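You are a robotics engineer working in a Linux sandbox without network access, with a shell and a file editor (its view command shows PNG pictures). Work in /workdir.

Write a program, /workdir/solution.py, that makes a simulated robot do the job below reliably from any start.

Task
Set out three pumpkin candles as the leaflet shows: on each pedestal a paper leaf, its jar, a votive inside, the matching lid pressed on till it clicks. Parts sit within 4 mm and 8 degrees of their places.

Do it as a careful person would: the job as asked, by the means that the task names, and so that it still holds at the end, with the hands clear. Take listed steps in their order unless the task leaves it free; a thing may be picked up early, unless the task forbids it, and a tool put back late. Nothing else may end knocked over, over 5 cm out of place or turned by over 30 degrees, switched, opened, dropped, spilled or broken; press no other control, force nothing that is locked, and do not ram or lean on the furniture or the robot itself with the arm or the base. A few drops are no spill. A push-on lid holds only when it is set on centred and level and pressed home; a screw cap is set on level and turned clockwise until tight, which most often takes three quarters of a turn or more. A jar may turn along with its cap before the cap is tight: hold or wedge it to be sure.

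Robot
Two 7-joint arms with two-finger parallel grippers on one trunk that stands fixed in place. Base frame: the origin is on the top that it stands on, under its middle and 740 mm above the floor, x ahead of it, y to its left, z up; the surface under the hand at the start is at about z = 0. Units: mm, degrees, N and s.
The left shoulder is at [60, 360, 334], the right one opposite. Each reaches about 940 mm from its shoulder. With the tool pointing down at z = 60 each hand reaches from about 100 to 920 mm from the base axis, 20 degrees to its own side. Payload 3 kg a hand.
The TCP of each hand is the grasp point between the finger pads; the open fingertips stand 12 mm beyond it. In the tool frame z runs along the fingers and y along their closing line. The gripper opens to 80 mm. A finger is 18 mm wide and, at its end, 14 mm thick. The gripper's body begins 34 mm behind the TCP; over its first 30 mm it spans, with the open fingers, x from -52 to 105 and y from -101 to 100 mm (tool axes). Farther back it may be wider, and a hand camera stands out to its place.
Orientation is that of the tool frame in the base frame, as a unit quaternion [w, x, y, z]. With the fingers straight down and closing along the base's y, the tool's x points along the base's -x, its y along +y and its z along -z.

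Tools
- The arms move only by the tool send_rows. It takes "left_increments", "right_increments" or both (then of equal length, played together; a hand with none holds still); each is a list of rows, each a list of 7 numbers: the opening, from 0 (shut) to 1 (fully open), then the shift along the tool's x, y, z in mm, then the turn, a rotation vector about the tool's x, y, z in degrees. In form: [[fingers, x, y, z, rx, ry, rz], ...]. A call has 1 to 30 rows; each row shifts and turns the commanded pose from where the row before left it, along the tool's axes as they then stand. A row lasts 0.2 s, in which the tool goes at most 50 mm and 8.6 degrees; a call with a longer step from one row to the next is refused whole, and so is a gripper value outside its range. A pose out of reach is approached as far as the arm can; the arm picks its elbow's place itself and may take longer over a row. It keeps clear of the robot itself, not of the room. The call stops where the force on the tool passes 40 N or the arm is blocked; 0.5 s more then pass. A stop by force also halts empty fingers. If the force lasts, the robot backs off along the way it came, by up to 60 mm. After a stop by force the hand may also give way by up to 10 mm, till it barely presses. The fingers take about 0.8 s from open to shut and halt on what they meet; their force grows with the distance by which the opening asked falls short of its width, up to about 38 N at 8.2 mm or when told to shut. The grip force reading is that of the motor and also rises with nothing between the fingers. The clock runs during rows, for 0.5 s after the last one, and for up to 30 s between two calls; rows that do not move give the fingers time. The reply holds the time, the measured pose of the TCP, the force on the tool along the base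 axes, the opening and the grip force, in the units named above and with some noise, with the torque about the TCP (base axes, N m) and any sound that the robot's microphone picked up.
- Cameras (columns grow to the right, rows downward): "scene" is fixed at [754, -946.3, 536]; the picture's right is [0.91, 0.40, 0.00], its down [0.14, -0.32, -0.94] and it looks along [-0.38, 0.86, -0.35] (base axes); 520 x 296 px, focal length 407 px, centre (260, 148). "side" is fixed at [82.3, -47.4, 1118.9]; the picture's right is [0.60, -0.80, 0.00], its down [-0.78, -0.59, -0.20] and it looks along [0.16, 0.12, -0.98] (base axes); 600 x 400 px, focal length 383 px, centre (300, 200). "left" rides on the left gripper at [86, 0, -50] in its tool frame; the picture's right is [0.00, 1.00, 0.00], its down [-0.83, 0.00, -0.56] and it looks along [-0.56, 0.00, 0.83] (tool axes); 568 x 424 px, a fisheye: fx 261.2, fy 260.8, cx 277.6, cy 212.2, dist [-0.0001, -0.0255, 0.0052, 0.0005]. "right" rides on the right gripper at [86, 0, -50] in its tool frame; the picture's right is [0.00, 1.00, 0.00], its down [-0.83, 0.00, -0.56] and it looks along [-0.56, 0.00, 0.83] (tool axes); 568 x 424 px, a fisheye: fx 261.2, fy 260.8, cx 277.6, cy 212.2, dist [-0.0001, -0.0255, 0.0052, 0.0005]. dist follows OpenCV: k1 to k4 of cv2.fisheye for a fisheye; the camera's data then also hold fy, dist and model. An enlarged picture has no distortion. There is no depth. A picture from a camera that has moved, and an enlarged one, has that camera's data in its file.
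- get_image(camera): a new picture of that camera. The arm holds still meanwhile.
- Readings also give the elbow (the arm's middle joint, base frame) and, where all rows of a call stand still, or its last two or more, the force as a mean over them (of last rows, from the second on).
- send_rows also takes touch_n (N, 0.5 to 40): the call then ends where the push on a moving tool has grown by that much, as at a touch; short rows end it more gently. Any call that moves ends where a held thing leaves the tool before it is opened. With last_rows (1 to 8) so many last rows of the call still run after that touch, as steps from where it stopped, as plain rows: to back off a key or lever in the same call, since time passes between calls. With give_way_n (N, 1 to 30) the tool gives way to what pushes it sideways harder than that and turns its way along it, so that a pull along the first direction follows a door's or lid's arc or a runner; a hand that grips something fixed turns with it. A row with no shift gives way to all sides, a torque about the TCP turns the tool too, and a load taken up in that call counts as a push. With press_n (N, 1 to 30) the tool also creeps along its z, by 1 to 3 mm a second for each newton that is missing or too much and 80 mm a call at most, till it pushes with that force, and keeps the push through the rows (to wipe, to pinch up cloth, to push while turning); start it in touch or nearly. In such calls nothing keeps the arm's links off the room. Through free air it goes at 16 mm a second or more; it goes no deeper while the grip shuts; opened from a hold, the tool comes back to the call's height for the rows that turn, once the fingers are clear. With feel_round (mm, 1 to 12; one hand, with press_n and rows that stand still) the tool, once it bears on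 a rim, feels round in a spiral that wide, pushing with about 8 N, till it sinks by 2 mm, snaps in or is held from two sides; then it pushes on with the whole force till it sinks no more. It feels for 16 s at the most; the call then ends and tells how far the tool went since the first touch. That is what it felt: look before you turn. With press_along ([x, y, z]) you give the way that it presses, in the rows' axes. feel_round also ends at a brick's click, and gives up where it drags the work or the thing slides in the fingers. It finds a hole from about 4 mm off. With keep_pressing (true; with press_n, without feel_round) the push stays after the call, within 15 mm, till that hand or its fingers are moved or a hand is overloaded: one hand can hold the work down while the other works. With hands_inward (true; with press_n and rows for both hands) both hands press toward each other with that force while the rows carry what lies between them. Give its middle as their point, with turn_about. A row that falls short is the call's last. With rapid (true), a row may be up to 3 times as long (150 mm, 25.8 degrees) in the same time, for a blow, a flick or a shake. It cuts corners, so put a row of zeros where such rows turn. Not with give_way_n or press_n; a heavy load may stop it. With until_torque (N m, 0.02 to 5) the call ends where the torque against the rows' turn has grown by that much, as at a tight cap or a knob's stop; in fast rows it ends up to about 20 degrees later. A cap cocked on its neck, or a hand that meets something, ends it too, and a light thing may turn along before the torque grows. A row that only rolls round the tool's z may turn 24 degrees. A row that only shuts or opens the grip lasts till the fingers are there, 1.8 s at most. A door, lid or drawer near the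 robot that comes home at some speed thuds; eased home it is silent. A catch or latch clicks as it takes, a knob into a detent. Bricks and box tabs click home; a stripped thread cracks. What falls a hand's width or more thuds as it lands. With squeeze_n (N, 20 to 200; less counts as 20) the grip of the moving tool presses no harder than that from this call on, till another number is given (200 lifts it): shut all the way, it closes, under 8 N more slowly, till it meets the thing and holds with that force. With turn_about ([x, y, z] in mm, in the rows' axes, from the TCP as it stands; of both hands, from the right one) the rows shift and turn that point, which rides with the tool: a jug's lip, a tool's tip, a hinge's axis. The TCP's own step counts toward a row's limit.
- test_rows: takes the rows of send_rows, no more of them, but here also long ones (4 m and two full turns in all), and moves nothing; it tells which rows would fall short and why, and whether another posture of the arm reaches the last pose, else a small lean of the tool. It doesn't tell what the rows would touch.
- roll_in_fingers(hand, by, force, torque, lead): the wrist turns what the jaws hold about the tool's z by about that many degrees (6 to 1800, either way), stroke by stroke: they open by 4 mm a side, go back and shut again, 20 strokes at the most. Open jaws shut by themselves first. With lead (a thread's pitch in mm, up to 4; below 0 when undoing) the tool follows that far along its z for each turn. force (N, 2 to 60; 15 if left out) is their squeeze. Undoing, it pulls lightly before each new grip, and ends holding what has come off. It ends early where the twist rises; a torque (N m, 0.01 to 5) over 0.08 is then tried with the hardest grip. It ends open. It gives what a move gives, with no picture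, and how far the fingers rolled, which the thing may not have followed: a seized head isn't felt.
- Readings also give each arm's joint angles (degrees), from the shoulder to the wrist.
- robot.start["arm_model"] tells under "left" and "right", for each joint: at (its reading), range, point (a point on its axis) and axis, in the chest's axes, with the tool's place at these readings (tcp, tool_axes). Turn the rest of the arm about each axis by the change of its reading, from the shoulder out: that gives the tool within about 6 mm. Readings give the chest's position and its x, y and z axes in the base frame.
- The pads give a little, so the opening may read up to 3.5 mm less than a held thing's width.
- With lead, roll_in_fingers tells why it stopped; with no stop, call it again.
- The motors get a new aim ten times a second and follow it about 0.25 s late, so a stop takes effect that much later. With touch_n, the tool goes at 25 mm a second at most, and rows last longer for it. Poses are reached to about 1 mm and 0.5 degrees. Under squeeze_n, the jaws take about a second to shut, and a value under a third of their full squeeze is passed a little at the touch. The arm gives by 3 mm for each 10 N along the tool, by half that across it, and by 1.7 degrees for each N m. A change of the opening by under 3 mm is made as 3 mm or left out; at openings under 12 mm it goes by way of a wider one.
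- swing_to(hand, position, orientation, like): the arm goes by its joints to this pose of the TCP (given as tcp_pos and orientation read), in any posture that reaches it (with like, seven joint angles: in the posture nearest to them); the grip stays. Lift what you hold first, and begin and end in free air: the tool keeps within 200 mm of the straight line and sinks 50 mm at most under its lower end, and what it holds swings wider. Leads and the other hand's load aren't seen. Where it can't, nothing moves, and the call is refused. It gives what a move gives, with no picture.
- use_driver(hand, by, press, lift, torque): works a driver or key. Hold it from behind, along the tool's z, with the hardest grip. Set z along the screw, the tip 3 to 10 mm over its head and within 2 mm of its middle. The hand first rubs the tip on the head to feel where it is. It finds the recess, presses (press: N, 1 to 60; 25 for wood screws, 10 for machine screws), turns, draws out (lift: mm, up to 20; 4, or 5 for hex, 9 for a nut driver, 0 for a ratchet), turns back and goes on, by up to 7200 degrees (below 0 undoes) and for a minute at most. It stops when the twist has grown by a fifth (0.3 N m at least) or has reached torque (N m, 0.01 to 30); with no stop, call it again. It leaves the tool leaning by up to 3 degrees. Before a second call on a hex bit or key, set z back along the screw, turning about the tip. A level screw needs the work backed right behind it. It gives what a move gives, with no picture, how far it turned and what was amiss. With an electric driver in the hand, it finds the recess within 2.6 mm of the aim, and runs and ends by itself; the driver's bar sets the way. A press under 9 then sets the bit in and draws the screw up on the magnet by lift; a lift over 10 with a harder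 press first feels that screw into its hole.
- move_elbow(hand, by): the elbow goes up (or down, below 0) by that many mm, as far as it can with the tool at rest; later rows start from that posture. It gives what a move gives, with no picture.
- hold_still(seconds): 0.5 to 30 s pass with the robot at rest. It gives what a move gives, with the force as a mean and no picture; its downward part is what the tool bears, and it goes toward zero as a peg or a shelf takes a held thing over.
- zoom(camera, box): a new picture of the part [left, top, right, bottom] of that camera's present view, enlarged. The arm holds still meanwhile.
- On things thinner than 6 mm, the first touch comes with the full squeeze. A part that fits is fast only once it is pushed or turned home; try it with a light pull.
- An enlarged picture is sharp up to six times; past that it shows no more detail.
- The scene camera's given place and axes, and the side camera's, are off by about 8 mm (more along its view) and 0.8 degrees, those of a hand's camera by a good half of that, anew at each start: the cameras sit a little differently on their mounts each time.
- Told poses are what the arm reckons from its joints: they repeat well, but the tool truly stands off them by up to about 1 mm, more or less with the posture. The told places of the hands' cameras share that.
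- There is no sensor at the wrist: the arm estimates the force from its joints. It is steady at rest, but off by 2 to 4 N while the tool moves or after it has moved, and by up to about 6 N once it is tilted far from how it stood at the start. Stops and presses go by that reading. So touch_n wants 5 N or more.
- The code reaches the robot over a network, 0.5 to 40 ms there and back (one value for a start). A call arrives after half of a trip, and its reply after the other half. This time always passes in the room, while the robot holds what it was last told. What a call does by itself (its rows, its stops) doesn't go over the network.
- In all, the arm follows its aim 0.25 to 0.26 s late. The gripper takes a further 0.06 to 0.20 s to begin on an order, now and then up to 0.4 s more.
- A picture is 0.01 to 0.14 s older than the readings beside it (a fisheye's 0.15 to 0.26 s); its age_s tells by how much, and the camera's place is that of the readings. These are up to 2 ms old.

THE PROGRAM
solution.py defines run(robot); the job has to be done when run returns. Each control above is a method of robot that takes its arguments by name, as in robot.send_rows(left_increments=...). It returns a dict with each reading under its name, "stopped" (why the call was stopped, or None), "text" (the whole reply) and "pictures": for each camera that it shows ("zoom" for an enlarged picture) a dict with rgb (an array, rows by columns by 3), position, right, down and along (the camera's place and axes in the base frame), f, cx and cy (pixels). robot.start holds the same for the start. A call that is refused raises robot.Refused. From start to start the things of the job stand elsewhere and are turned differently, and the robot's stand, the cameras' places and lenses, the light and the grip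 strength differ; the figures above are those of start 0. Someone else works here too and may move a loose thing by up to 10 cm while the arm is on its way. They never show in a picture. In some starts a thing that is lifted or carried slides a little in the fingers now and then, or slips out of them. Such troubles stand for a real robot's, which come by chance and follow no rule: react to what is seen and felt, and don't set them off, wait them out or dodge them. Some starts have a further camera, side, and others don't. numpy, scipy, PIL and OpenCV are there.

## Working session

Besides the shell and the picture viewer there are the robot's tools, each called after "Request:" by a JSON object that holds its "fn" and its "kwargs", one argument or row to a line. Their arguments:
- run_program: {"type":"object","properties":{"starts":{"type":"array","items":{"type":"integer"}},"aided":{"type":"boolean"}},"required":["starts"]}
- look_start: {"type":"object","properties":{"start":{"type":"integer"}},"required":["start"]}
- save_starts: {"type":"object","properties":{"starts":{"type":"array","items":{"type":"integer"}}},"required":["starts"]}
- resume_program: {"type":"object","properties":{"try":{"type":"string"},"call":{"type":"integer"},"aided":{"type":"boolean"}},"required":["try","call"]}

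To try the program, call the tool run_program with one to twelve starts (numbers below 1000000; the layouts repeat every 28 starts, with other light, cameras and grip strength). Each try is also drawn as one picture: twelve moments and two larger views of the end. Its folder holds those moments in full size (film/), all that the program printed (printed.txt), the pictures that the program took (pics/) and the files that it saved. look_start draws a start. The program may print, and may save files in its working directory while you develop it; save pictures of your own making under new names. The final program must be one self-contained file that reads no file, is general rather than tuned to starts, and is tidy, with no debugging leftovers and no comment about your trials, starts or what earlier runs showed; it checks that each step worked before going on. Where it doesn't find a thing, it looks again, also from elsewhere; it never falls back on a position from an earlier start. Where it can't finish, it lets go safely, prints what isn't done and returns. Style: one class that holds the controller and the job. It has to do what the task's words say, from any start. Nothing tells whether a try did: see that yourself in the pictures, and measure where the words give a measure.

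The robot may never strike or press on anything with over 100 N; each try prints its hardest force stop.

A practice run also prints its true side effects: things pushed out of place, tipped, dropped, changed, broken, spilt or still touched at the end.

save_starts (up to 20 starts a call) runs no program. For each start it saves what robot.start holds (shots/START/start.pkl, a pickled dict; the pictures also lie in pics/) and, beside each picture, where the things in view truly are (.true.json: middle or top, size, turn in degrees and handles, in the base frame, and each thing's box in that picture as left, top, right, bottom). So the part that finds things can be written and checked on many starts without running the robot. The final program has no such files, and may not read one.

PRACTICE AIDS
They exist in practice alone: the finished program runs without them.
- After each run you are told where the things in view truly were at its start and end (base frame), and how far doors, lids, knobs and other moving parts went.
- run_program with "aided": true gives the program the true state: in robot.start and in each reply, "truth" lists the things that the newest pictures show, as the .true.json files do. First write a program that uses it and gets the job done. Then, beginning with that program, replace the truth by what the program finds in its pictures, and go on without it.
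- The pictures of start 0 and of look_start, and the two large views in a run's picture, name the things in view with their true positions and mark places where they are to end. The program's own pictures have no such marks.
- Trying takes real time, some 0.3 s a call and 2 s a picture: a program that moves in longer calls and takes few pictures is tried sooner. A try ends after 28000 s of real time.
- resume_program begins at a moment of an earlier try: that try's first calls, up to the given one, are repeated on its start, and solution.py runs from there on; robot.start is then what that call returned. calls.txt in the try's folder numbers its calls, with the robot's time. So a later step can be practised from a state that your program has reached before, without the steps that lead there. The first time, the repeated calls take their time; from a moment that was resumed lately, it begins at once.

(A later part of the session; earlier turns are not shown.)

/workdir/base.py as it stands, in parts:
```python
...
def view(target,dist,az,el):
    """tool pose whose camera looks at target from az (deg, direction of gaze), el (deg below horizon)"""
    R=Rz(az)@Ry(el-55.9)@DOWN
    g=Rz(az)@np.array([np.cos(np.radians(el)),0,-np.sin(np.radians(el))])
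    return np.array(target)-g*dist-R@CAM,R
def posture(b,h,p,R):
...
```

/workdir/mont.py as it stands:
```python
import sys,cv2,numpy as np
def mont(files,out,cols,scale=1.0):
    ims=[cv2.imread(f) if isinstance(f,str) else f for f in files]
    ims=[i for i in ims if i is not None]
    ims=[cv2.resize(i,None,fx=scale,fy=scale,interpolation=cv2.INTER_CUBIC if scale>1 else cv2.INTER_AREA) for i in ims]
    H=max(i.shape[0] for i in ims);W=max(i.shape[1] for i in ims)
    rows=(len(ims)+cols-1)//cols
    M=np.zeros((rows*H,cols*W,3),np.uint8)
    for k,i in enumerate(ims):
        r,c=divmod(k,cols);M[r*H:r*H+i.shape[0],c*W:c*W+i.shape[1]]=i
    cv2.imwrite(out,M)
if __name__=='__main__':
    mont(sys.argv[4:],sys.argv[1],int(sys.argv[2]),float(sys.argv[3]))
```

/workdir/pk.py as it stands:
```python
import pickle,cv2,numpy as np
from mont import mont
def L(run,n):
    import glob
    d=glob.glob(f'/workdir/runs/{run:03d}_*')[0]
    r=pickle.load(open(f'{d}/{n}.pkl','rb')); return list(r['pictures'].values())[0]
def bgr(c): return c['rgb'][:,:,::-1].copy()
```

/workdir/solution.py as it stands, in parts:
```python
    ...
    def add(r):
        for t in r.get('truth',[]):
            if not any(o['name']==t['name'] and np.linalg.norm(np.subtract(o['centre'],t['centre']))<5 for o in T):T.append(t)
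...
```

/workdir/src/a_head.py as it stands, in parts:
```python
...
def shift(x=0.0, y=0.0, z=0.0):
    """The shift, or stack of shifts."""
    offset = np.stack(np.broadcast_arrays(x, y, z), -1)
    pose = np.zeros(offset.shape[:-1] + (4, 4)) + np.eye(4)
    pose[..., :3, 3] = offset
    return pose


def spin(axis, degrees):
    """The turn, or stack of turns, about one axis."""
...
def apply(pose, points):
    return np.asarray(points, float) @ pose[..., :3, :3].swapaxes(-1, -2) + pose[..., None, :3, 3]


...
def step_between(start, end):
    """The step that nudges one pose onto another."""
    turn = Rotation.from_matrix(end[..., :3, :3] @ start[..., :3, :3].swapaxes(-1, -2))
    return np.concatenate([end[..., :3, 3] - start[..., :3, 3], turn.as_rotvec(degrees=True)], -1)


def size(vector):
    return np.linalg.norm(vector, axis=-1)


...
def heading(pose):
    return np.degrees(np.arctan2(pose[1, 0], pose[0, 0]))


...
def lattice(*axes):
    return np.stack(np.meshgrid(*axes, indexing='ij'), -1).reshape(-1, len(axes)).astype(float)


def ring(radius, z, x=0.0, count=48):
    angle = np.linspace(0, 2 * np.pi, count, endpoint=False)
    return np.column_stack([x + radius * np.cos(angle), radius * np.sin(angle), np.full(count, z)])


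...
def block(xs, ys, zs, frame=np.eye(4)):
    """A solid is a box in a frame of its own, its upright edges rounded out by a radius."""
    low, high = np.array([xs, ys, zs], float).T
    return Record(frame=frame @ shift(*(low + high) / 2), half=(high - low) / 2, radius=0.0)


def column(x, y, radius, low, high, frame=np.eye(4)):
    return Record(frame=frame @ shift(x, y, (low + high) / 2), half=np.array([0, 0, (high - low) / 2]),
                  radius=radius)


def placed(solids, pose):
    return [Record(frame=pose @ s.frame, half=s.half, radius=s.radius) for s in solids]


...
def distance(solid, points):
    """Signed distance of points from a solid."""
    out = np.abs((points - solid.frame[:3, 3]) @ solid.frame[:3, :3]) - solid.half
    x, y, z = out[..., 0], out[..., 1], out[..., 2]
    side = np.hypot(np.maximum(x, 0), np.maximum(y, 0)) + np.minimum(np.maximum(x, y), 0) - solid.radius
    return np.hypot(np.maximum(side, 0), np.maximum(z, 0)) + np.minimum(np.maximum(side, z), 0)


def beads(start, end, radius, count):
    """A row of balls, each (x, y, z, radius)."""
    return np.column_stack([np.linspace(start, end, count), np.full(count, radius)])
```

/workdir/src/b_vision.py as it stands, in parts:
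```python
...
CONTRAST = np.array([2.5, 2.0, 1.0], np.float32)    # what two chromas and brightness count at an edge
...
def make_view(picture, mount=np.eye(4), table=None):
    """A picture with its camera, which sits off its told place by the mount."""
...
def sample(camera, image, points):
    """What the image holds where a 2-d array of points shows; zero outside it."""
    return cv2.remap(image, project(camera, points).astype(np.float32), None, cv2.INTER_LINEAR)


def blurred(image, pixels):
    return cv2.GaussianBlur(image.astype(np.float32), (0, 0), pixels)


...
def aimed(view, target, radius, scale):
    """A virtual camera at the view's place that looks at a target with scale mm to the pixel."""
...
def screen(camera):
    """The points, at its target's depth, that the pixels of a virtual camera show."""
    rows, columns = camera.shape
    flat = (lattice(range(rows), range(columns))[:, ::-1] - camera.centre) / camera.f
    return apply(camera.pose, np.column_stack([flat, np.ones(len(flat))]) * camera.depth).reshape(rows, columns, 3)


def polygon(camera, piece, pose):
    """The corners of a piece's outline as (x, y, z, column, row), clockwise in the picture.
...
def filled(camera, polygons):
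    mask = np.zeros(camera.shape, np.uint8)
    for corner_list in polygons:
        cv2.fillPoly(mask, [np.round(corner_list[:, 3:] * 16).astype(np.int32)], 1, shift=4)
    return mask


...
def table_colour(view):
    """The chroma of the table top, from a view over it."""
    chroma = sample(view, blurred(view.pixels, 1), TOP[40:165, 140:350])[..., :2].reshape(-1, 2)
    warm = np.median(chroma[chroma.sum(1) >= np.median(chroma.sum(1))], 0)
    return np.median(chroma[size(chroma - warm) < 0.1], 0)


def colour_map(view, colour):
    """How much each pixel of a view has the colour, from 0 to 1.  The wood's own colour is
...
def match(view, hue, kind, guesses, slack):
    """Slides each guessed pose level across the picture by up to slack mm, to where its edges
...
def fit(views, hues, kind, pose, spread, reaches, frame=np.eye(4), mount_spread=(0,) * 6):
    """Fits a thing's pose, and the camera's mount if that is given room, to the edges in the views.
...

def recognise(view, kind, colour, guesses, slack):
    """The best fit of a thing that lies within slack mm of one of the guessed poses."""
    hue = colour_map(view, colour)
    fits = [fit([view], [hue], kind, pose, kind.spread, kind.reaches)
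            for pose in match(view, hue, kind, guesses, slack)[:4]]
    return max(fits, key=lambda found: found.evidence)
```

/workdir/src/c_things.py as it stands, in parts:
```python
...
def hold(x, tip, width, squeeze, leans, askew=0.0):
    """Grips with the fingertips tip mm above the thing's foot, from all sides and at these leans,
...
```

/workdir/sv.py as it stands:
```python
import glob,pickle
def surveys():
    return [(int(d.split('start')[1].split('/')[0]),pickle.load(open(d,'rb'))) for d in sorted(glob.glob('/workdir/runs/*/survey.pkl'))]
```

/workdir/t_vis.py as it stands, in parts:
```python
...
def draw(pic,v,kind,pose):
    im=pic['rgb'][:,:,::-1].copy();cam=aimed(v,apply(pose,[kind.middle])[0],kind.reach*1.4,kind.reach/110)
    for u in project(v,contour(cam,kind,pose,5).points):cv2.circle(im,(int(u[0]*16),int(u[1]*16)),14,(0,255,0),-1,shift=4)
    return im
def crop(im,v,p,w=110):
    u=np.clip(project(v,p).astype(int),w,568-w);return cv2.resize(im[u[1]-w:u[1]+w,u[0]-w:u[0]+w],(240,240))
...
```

View /workdir/v/a.png

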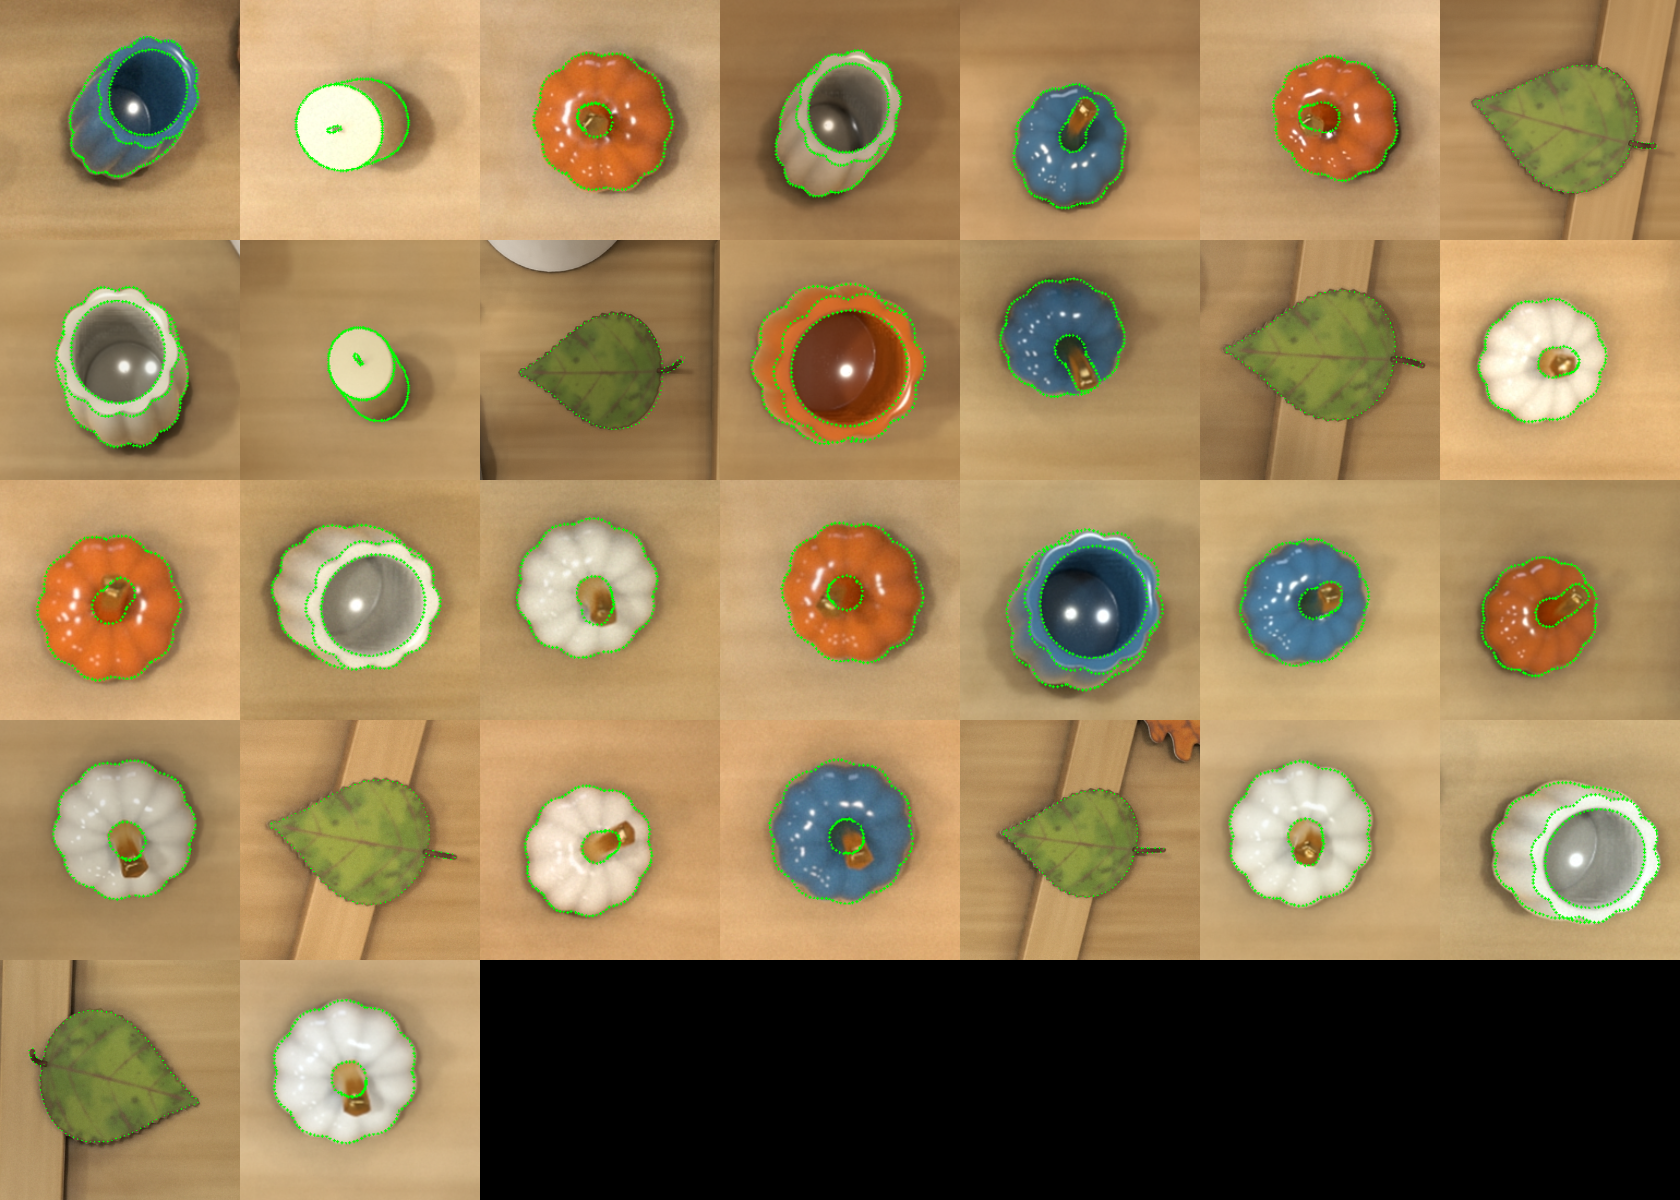

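```bash
cd /workdir && python - <<'E'
s=open('src/b_vision.py').read()
s=s.replace('''def recognise(view, kind, colour, guesses, slack):
    """The best fit of a thing that lies within slack mm of one of the guessed poses."""
    hue = colour_map(view, colour)
    fits = [fit([view], [hue], kind, pose, kind.spread, kind.reaches)
            for pose in match(view, hue, kind, guesses, slack)[:4]]
    return max(fits, key=lambda found: found.evidence)
''','''def stem_side(view, pose):
    """A lid's outline is the same at ten turns: the one at which its stem covers most of what
    is not coloured like its dome."""
    camera = aimed(view, apply(pose, [LID.middle])[0], LID.reach * 1.2, 0.4)
    points, turns = screen(camera), pose @ spin(Z, np.arange(0, 360, 36))
    pixels, usable = sample(view, view.pixels, points) * CONTRAST, sample(view, view.open, points)
    stem, dome = LID.layers
    cover = filled(camera, [polygon(camera, piece, pose) for piece in dome]) > 0
    odd = (np.minimum(size(pixels - np.median(pixels[cover], 0)), 1.0) - 0.5) * usable * cover
    return max(turns, key=lambda turn: (odd * filled(camera, [polygon(camera, piece, turn) for piece in stem])).sum())


def recognise(view, kind, colour, guesses, slack):
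    """The best fit of a thing that lies within slack mm of one of the guessed poses."""
    hue = colour_map(view, colour)
    fits = [fit([view], [hue], kind, pose, kind.spread, kind.reaches)
            for pose in match(view, hue, kind, guesses, slack)[:4]]
    best = max(fits, key=lambda found: found.evidence)
    if kind is LID:
        best = fit([view], [hue], kind, stem_side(view, best.pose), kind.spread, kind.reaches[-2:])
    return best
''')
open('src/b_vision.py','w').write(s)
E
cat > t_lid.py <<'E'
from t_vis import *
from pk import L
bad=[];n=0
for s,d in surveys():
    ref={h:table_colour(make_view(d[h])) for h in('left','right')}
    for h,t,p,z in d['zooms']:
        nm=t['name'];c=np.array(t['centre'])
        if not nm.endswith('lid'):continue
        col={'white':'pale'}.get(nm.split()[0],nm.split()[0]);v=make_view(z,table=ref[h])
        r=recognise(v,LID,col,shift(p[0],p[1],0)@LID.rests,22);ey=(heading(r.pose)-t['yaw']+180)%360-180;n+=1
        if abs(ey)>5:print(s,nm,round(ey));bad.append(crop(draw(z,v,LID,r.pose),v,c,110))
print(n)
if bad:mont(bad,'v/a.png',5)
E
python t_lid.py
```

```text
10 orange jar lid -146
4 orange jar lid 35
35 orange jar lid -110
37 blue jar lid 12
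39 blue jar lid -9
39 orange jar lid 144
40 blue jar lid -13
40 orange jar lid -10
43 blue jar lid -6
54 orange jar lid 35
45
```

View /workdir/v/a.png

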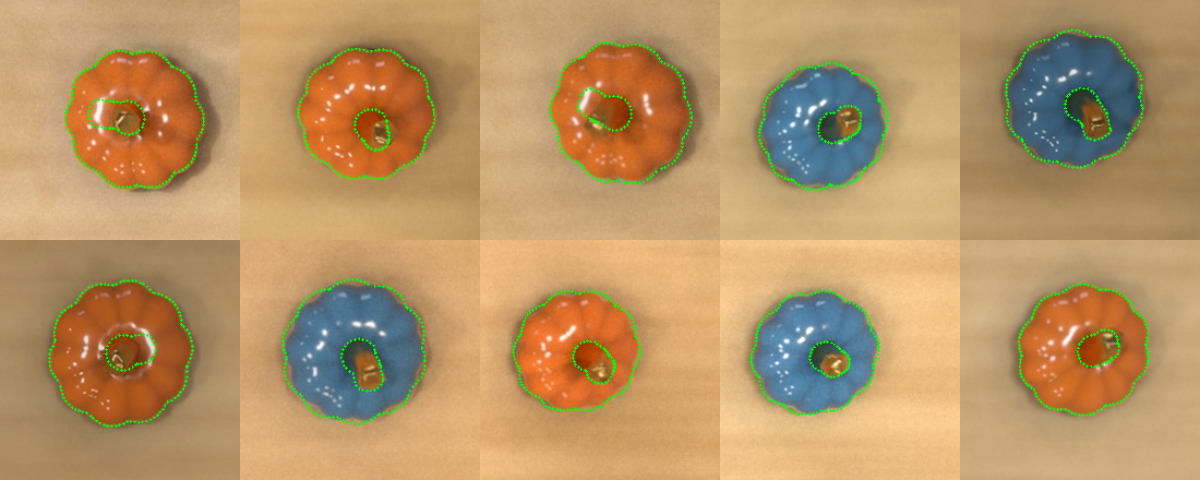

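```bash
cd /workdir && python - <<'E'
s=open('src/b_vision.py').read()
s=s.replace('''    odd = (np.minimum(size(pixels - np.median(pixels[cover], 0)), 1.0) - 0.5) * usable * cover
''','''    unlike = pixels - np.median(pixels[cover], 0)
    glint = blurred(unlike[..., 2] > 0.3, 1.5) > 0.1
    odd = (np.minimum(size(unlike), 1.0) - 0.45) * usable * cover * ~glint
''')
open('src/b_vision.py','w').write(s)
E
python t_lid.py
cat > src/d_arm.py <<'E'
# ---------------------------------------------------------------- the arms

LINKS = [(0, 0, 0), (0, 0, 0), (0, 0, 0), (82.5, 0, 316), (-82.5, 0, 384), (0, 0, 0), (-88, 0, 207)]
LOWEST = np.array([-157, -92, -157, 14, -157, -26, -202])    # joint angles that are used
HIGHEST = np.array([157, 92, 157, 168, 157, 135, 112])
AT_EASE = np.array([0, 0, 0, 130, 0, 50, -45])
LEEWAY = np.array([130, 90, 90, 90, 80, 90, 140])
PARKED = np.array([0, -35, 0, 100, 0, 115, 0.0])

# Balls (x, y, z, radius) that cover the arm, by the joint whose frame carries them.
UPPER_ARM = {1: np.vstack([beads((0, -70, 0), (0, 70, 0), 62, 3), beads((0, 0, 70), (0, 0, 230), 62, 3)])}
FOREARM = {3: np.vstack([beads((0, -52, 0), (0, 52, 0), 62, 2), beads((-50, 0, 30), (-82, 0, 160), 64, 3)]),
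           4: np.vstack([beads((0, 50, -160), (0, 92, -50), 42, 3), [(0, 75, 0, 56)]]),
           5: beads((0, -5, 0), (-88, 0, 0), 56, 3)}
PALM = np.vstack([lattice((-13, 13), np.linspace(-84, 84, 8), [-51], [18.5]), beads((0, -70, -75), (0, 70, -75), 33, 5),
                  [(-36, 0, -60, 20), (-36, 0, -82, 20), (87, 0, -52, 24), (55, 0, -75, 22)],
                  beads((0, 0, -230), (0, 0, -125), 48, 3), np.column_stack([ring(55, -120, count=4), [32] * 4])])

# What does not move: the table, the post of the robot's head, and each arm's base below its shoulder.
TABLE = block((-2000, 2000), (-2000, 2000), (-500, 0))
POLE = shift(0, 0, 110) @ spin(Y, -16)
POST = [column(0, 0, 54, 0, 60), block((-115, 75), (-34, 34), (50, 116)), column(0, 0, 28, 0, 620, POLE)]
BASE = [column(0, 0, 75, -334, -190), column(0, 0, 64, -190, 0), block((-160, 62), (-97, 97), (-334, -318)),
        block((-160, 0), (-75, 75), (-334, -240))]


def hand_balls(opening):
    fingers = [(0, side * (opening / 2 + out), z, radius)
               for side in (-1, 1) for out, z, radius in ((6, 3, 9), (7, -8, 10), (14, -22, 15))]
    return np.vstack([PALM, fingers])


def hand_pieces(opening):
    """Convex pieces of the hand that its own camera sees."""
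    inner = opening / 2
    finger = [lattice((-9, 9), (inner, inner + 14), (-10, 12)), lattice((-11, 11), (inner, inner + 28), (-36, -10))]
    return finger + [piece * [1, -1, 1] for piece in finger] + [lattice((-50, 31), np.linspace(-101, 101, 9), (-50, -34))]


def joint_frames(arm, joints):
    """The frames of the seven joints, of which the last is the tool's."""
    frames = [arm.shoulder]
    for j, link in enumerate(LINKS):
        turn = spin(Y, joints[..., j]) if j % 2 else spin(Z, arm.sign * joints[..., j])
        frames.append(frames[-1] @ shift(*link) @ turn)
    return np.stack(frames[1:], -3)


def tool_pose(arm, joints):
    return joint_frames(arm, joints)[..., -1, :, :]


def carried(pose, balls):
    centres = apply(pose, balls[:, :3])
    return np.concatenate([centres, np.broadcast_to(balls[:, 3:], centres.shape[:-1] + (1,))], -1)


def link_balls(frames, links):
    return np.concatenate([carried(frames[..., j, :, :], balls) for j, balls in links.items()], -2)


def gaps(balls, solids):
    """How far each set of balls stays from each solid."""
    balls = balls.astype(np.float32)
    low, high = (extreme(balls[..., :3].reshape(-1, 3), 0) for extreme in (np.min, np.max))
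    found = np.full(balls.shape[:-2] + (len(solids),), 100.0)
    for k, solid in enumerate(solids):
        extent = np.abs(solid.frame[:3, :3]) @ solid.half + solid.radius + 95
        if np.all(solid.frame[:3, 3] + extent > low) and np.all(solid.frame[:3, 3] - extent < high):
            found[..., k] = (distance(solid, balls[..., :3]) - balls[..., 3]).min(-1)
    return found


def own_gap(frames, hand):
    """How far the hand's balls stay from the upper arm."""
    upper = link_balls(frames, UPPER_ARM)[..., None, :, :]
    return (size(hand[..., None, :3] - upper[..., :3]) - hand[..., None, 3] - upper[..., 3]).min((-1, -2))[..., None]


def crowding(gap):
    """The cost of passing things closely; endless where one is touched."""
    return np.where(gap.min(-1) < 0, np.inf, 3 * (np.maximum(1 - gap / 18, 0) ** 2).sum(-1))


def strain(joints):
    """The cost of a posture; endless beyond the joints' limits."""
    margin = np.minimum(joints - LOWEST, HIGHEST - joints)
    cost = (((joints - AT_EASE) / LEEWAY) ** 2 + np.maximum(1 - margin / 15, 0) ** 2).sum(-1)
    return np.where(margin.min(-1) >= 0, cost, np.inf)


def postures(arm, poses, count=6):
    """For each tool pose, the easiest few of its unlike postures.  The last joint is tried
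    through its range; the others follow from it."""
    roll = np.arange(-201.0, 111.0, 2.0)
    flange = (inv(arm.shoulder) @ poses)[:, None] @ spin(Z, -arm.sign * roll) @ inv(shift(*LINKS[6]))
    wrist = flange[..., :3, 3]
    upper, fore = size(LINKS[3]), size(LINKS[4])
    straight = np.arctan2(LINKS[3][0], LINKS[3][2]) - np.arctan2(LINKS[4][0], LINKS[4][2])
    with np.errstate(invalid='ignore', divide='ignore'):
        elbow = np.degrees(straight + np.arccos((size(wrist) ** 2 - upper ** 2 - fore ** 2) / (2 * upper * fore)))
        in_forearm = spin(Y, -elbow)[..., :3, :3] @ LINKS[3] + LINKS[4]
        x, y, z = np.einsum('...ji,...j->i...', flange[..., :3, :3], wrist)
        bend = -np.arctan2(x, z) + np.multiply.outer([1, -1], np.arccos(in_forearm[..., 2] / np.hypot(x, z)))
        twist = np.arctan2(-y / in_forearm[..., 0], (x * np.cos(bend) + z * np.sin(bend)) / in_forearm[..., 0])
    bend, twist = (np.degrees(bend) + 90) % 360 - 90, np.degrees(twist)
    turn = flange @ spin(Y, -bend) @ spin(Z, -twist) @ spin(Y, -elbow)
    side = np.array([1, -1])[:, None, None, None]
    pan = np.degrees(np.arctan2(side * turn[..., 1, 2], side * turn[..., 0, 2]))
    lean = side * np.degrees(np.arccos(np.clip(turn[..., 2, 2], -1, 1)))
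    swivel = np.degrees(np.arctan2(side * turn[..., 2, 1], -side * turn[..., 2, 0]))
    joints = np.stack(np.broadcast_arrays(arm.sign * pan, lean, arm.sign * swivel, elbow, arm.sign * twist, bend, roll), -1)
    groups = joints.reshape(2, 2, len(poses), 26, 6, 7).transpose(2, 1, 3, 0, 4, 5).reshape(len(poses), 52, 12, 7)
    leaders = np.take_along_axis(groups, strain(groups).argmin(-1)[..., None, None], 2)[:, :, 0]
    return np.take_along_axis(leaders, strain(leaders).argsort(1)[:, :count, None], 1)


def follow(arm, joints, ways):
    """The postures that the arm passes through as its tool goes along each way of poses, and
    whether it does so smoothly."""
    passed, smooth = [], np.ones(len(joints), bool)
    signs, scale = np.where(np.arange(7) % 2, 1, arm.sign), np.array([1, 1, 1, 5, 5, 5])
    for poses in ways.swapaxes(0, 1):
        before = joints
        for attempt in range(4):
            frames = joint_frames(arm, joints)
            error = step_between(frames[:, -1], poses) * scale
            if attempt == 0:
                length = size(error)
            axes = np.stack([frames[:, j, :3, Y if j % 2 else Z] for j in range(7)], 1) * signs[:, None]
            levers = np.radians(np.cross(axes, frames[:, -1:, :3, 3] - frames[:, :, :3, 3]))
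            slope = np.concatenate([levers, axes], -1) * scale
            push = np.linalg.solve(slope.swapaxes(1, 2) @ slope + 0.01 * np.eye(6), error[..., None])
            joints = joints + np.clip((slope @ push)[..., 0], -20, 20)
        smooth &= (size(error) < 0.5) & (np.abs(joints - before).max(1) < 1 + 0.6 * length)
        passed.append(joints)
    return np.stack(passed, 1), smooth


def assess(arm, ways, opening, solids, load=None, joints=None):
    """What it costs to go along each way of tool poses, and from which posture.  load gives the
    balls of what is carried along each way.  joints, if given, is the posture to begin from."""
    cost, begin = np.full(len(ways), np.inf), np.zeros((len(ways), 7))
    hand = carried(ways, hand_balls(opening))
    gap = gaps(hand, solids).min(1)
    if load is not None:
        gap = np.minimum(gap, gaps(load, solids).min(1))
    live = np.flatnonzero(np.isfinite(crowding(gap)))
    if not len(live):
        return cost, begin
    starts = postures(arm, ways[live, 0]) if joints is None else np.tile(joints, (len(live), 1, 1))
    rows, columns = np.nonzero(np.isfinite(strain(starts)) | (joints is not None))
    if not len(rows):
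        return cost, begin
    passed, smooth = follow(arm, starts[rows, columns], ways[live[rows]])
    frames = joint_frames(arm, passed[:, ::2])
    forearm = gaps(link_balls(frames, FOREARM), solids).min(1) - 5
    gap = np.hstack([np.minimum(gap[live[rows]], forearm), own_gap(frames, hand[live[rows], ::2]).min(1) - 10])
    costs = np.full(starts.shape[:2], np.inf)
    costs[rows, columns] = np.where(smooth, crowding(gap) + strain(passed).max(1), np.inf)
    cost[live], begin[live] = costs.min(1), starts[np.arange(len(live)), costs.argmin(1)]
    return cost, begin


def approach(contact):
    """The way to each tool pose of contact: from where the hand hovers along its fingers, then down."""
    raised = shift(z=30) @ contact
    return np.stack([raised @ shift(z=-60), raised @ shift(z=-30), raised, shift(z=15) @ contact, contact], -3)


def lookouts(target, distance, leans):
    """Tool poses, from all sides, at which the hand's camera sees a target from this distance."""
    lean, yaw = lattice(leans, range(0, 360, 30)).T
    return shift(*target) @ spin(Z, yaw) @ spin(Y, lean) @ DOWN @ shift(0.56 * distance - 86, 0, 50 - 0.83 * distance)


def route(arm, start, goal, balls, solids, random):
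    """Postures between which the joints can go straight while the tool's balls and the arm keep
    clear.  The clearance asked for grows with the distance from both ends."""
    def clearance(joints):
        frames = joint_frames(arm, joints)
        hand = carried(frames[:, -1], balls)
        gap = np.minimum(gaps(hand, solids), gaps(link_balls(frames, FOREARM), solids))
        return np.hstack([gap, own_gap(frames, hand)]), frames[:, -1, :3, 3]

    end_gaps, end_places = clearance(np.array([start, goal]))

    def clear(joints):
        gap, places = clearance(joints)
        ramps = end_gaps[:, None] - 2 + 0.12 * cdist(end_places, places)[..., None]
        return (gap >= np.minimum(ramps.min(0), 25)).all(1)

    nodes, blocked, passable = np.array([start, goal]), set(), set()
    for extra in (0, 12, 40, 80, 160):
        lifts = random.uniform((-80, -80, 30), (80, 80, 260), (extra + 6, 3))
        lifts[:6] = lattice([0], [0], (50, 50, 120, 120, 220, 220))
        ends = nodes[np.arange(len(lifts)) % 2]
        ways = shift(*(lifts[:, None] * np.linspace(0.25, 1, 4)[:, None]).transpose(2, 0, 1)) @ tool_pose(arm, ends)[:, None]
        blend = random.dirichlet([1, 1, 0.7], 2 * extra) @ [start, goal, PARKED]
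        fresh = np.vstack([follow(arm, ends, ways)[0][:, -1], blend + random.normal(0, 15, blend.shape)])
        nodes = np.vstack([nodes, fresh[np.isfinite(strain(fresh)) & clear(fresh)]])
        lengths = cdist(nodes, nodes, w=[1, 1, 0.6, 1, 0.3, 0.3, 0.1]) + 15
        for _ in range(250):
            for a, b in blocked:
                lengths[a, b] = lengths[b, a] = np.inf
            parents = dijkstra(lengths, indices=1, return_predecessors=True)[1]
            if parents[0] < 0:
                break
            path = [0]
            while path[-1] != 1:
                path.append(parents[path[-1]])
            for a, b in zip(path, path[1:]):
                if (a, b) not in passable:
                    steps = int(np.abs(nodes[a] - nodes[b]).max() / 1.5) + 2
                    if not clear(np.linspace(nodes[a], nodes[b], steps)).all():
                        blocked.add((a, b))
                        break
                    passable.add((a, b))
            else:
                return nodes[path]
    raise RuntimeError('no clear route')


E
python - <<'E'
s=open('src/a_head.py').read()
s=s.replace('''    out = np.abs((points - solid.frame[:3, 3]) @ solid.frame[:3, :3]) - solid.half
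    x, y, z = out[..., 0], out[..., 1], out[..., 2]
    side = np.hypot(np.maximum(x, 0), np.maximum(y, 0)) + np.minimum(np.maximum(x, y), 0) - solid.radius
    return np.hypot(np.maximum(side, 0), np.maximum(z, 0)) + np.minimum(np.maximum(side, z), 0)
''','''    def outside(a, b):
        return np.sqrt(np.maximum(a, 0) ** 2 + np.maximum(b, 0) ** 2) + np.minimum(np.maximum(a, b), 0)

    local = solid.frame[:3, :3].T @ (points.reshape(-1, 3) - solid.frame[:3, 3]).T
    x, y, z = (np.abs(local) - solid.half[:, None]).astype(np.float32)
    return outside(outside(x, y) - solid.radius, z).reshape(points.shape[:-1])
''')
open('src/a_head.py','w').write(s)
s=open('src/d_arm.py').read()
s=s.replace('''    balls = balls.astype(np.float32)
''','')
open('src/d_arm.py','w').write(s)
E
cat > t_ik.py <<'E'
import time
exec(''.join(open(f'src/{n}.py').read() for n in('a_head','b_vision','c_things','d_arm')))
np.set_printoptions(suppress=True,precision=1,linewidth=200)
arm=Record(shoulder=shift(60,360,334),sign=-1)
print(tool_pose(arm,np.array([2.04, 3.52, 2.14, 122.56, -0.16, 53.91, 4.19])))
P=shift(450,200,0)@JAR.hold.grips
t=time.time();Q=postures(arm,P);print(time.time()-t,Q.shape,np.isfinite(strain(Q)).mean())
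ok=np.isfinite(strain(Q));print(np.abs(tool_pose(arm,Q)-P[:,None])[ok].max());print(Q[0],strain(Q[0]))
t=time.time();c,b=assess(arm,approach(P),80,[TABLE]+POST+placed(BASE,arm.shoulder)+placed(JAR.solids,shift(500,280,0))*30);print(time.time()-t);print(c.reshape(-1,20))
E
python t_ik.py
```

```text
10 orange jar lid 35
34 orange jar lid -37
35 orange jar lid -37
37 blue jar lid 12
39 blue jar lid -9
39 orange jar lid 70
40 blue jar lid -13
40 orange jar lid -10
43 blue jar lid -6
45
[[ -1.    0.    0.  607.3]
 [  0.    1.   -0.  320.2]
 [ -0.   -0.   -1.  277.9]
 [  0.    0.    0.    1. ]]
0.052567243576049805 (180, 6, 7) 0.962037037037037
4.263256414560601e-13
[[ 27.5  20.1  -3.7 149.9   7.2  10.1  17. ]
 [ 31.5  20.2  -6.5 149.7  12.6  10.4  13. ]
 [ 17.7  20.    3.2 149.9  -6.3  10.1  27. ]
 [ 44.4  21.4 -16.1 148.7  28.9  12.2   1. ]
 [  5.4  20.8  12.2 149.2 -22.6  11.3  39. ]
 [ 59.8  24.4 -28.7 146.8  45.5  16.1 -11. ]] [0.5 0.6 0.6 0.7 0.7 0.9]
0.1145174503326416
[[18.   0.7  0.9  1.1  1.4  2.3  3.2 67.1  inf  inf 18.3  0.7 10.1 10.5 10.4  1.   0.7 65.2  inf  inf]
 [42.6  1.1  0.6  1.3  1.   1.4 12.3  inf  inf 76.   4.2  1.5  1.   0.7  0.5  0.4  0.3 33.   inf  inf]
 [ inf  inf  3.1  2.5  2.6  2.8  2.3 34.3  inf  inf 43.2  9.7  inf  inf  inf 81.3 12.   inf  inf  inf]
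 [80.4 38.3 54.3 81.8 74.8 23.9 42.5  inf  inf 54.9  3.1  2.8  1.7  1.1  0.6  0.4  0.3 14.4  inf  inf]
 [ 4.2  3.2  2.9  2.9  2.8  2.8  1.9 17.4  inf  inf 75.2 30.3  inf  inf  inf  inf 34.2  inf  inf 57.8]
 [ inf  inf  inf  inf  inf  inf  inf  inf  inf  inf  3.8  2.8  1.8  1.2  0.7  0.5  0.4 10.   inf  inf]
 [ inf  inf  inf  inf  inf  inf  inf  inf  inf  inf  inf  inf  inf  inf  inf  inf  inf  inf  inf  inf]
 [ inf  inf  inf  inf  inf  inf  inf  inf  inf  inf  4.5  2.9  2.1  1.5  1.1  0.9  1.  11.6 85.3  inf]
 [ inf  inf  inf  inf  inf  inf  inf  inf  inf  inf  inf  inf  inf  inf  inf  inf  inf  inf  inf  inf]]
```

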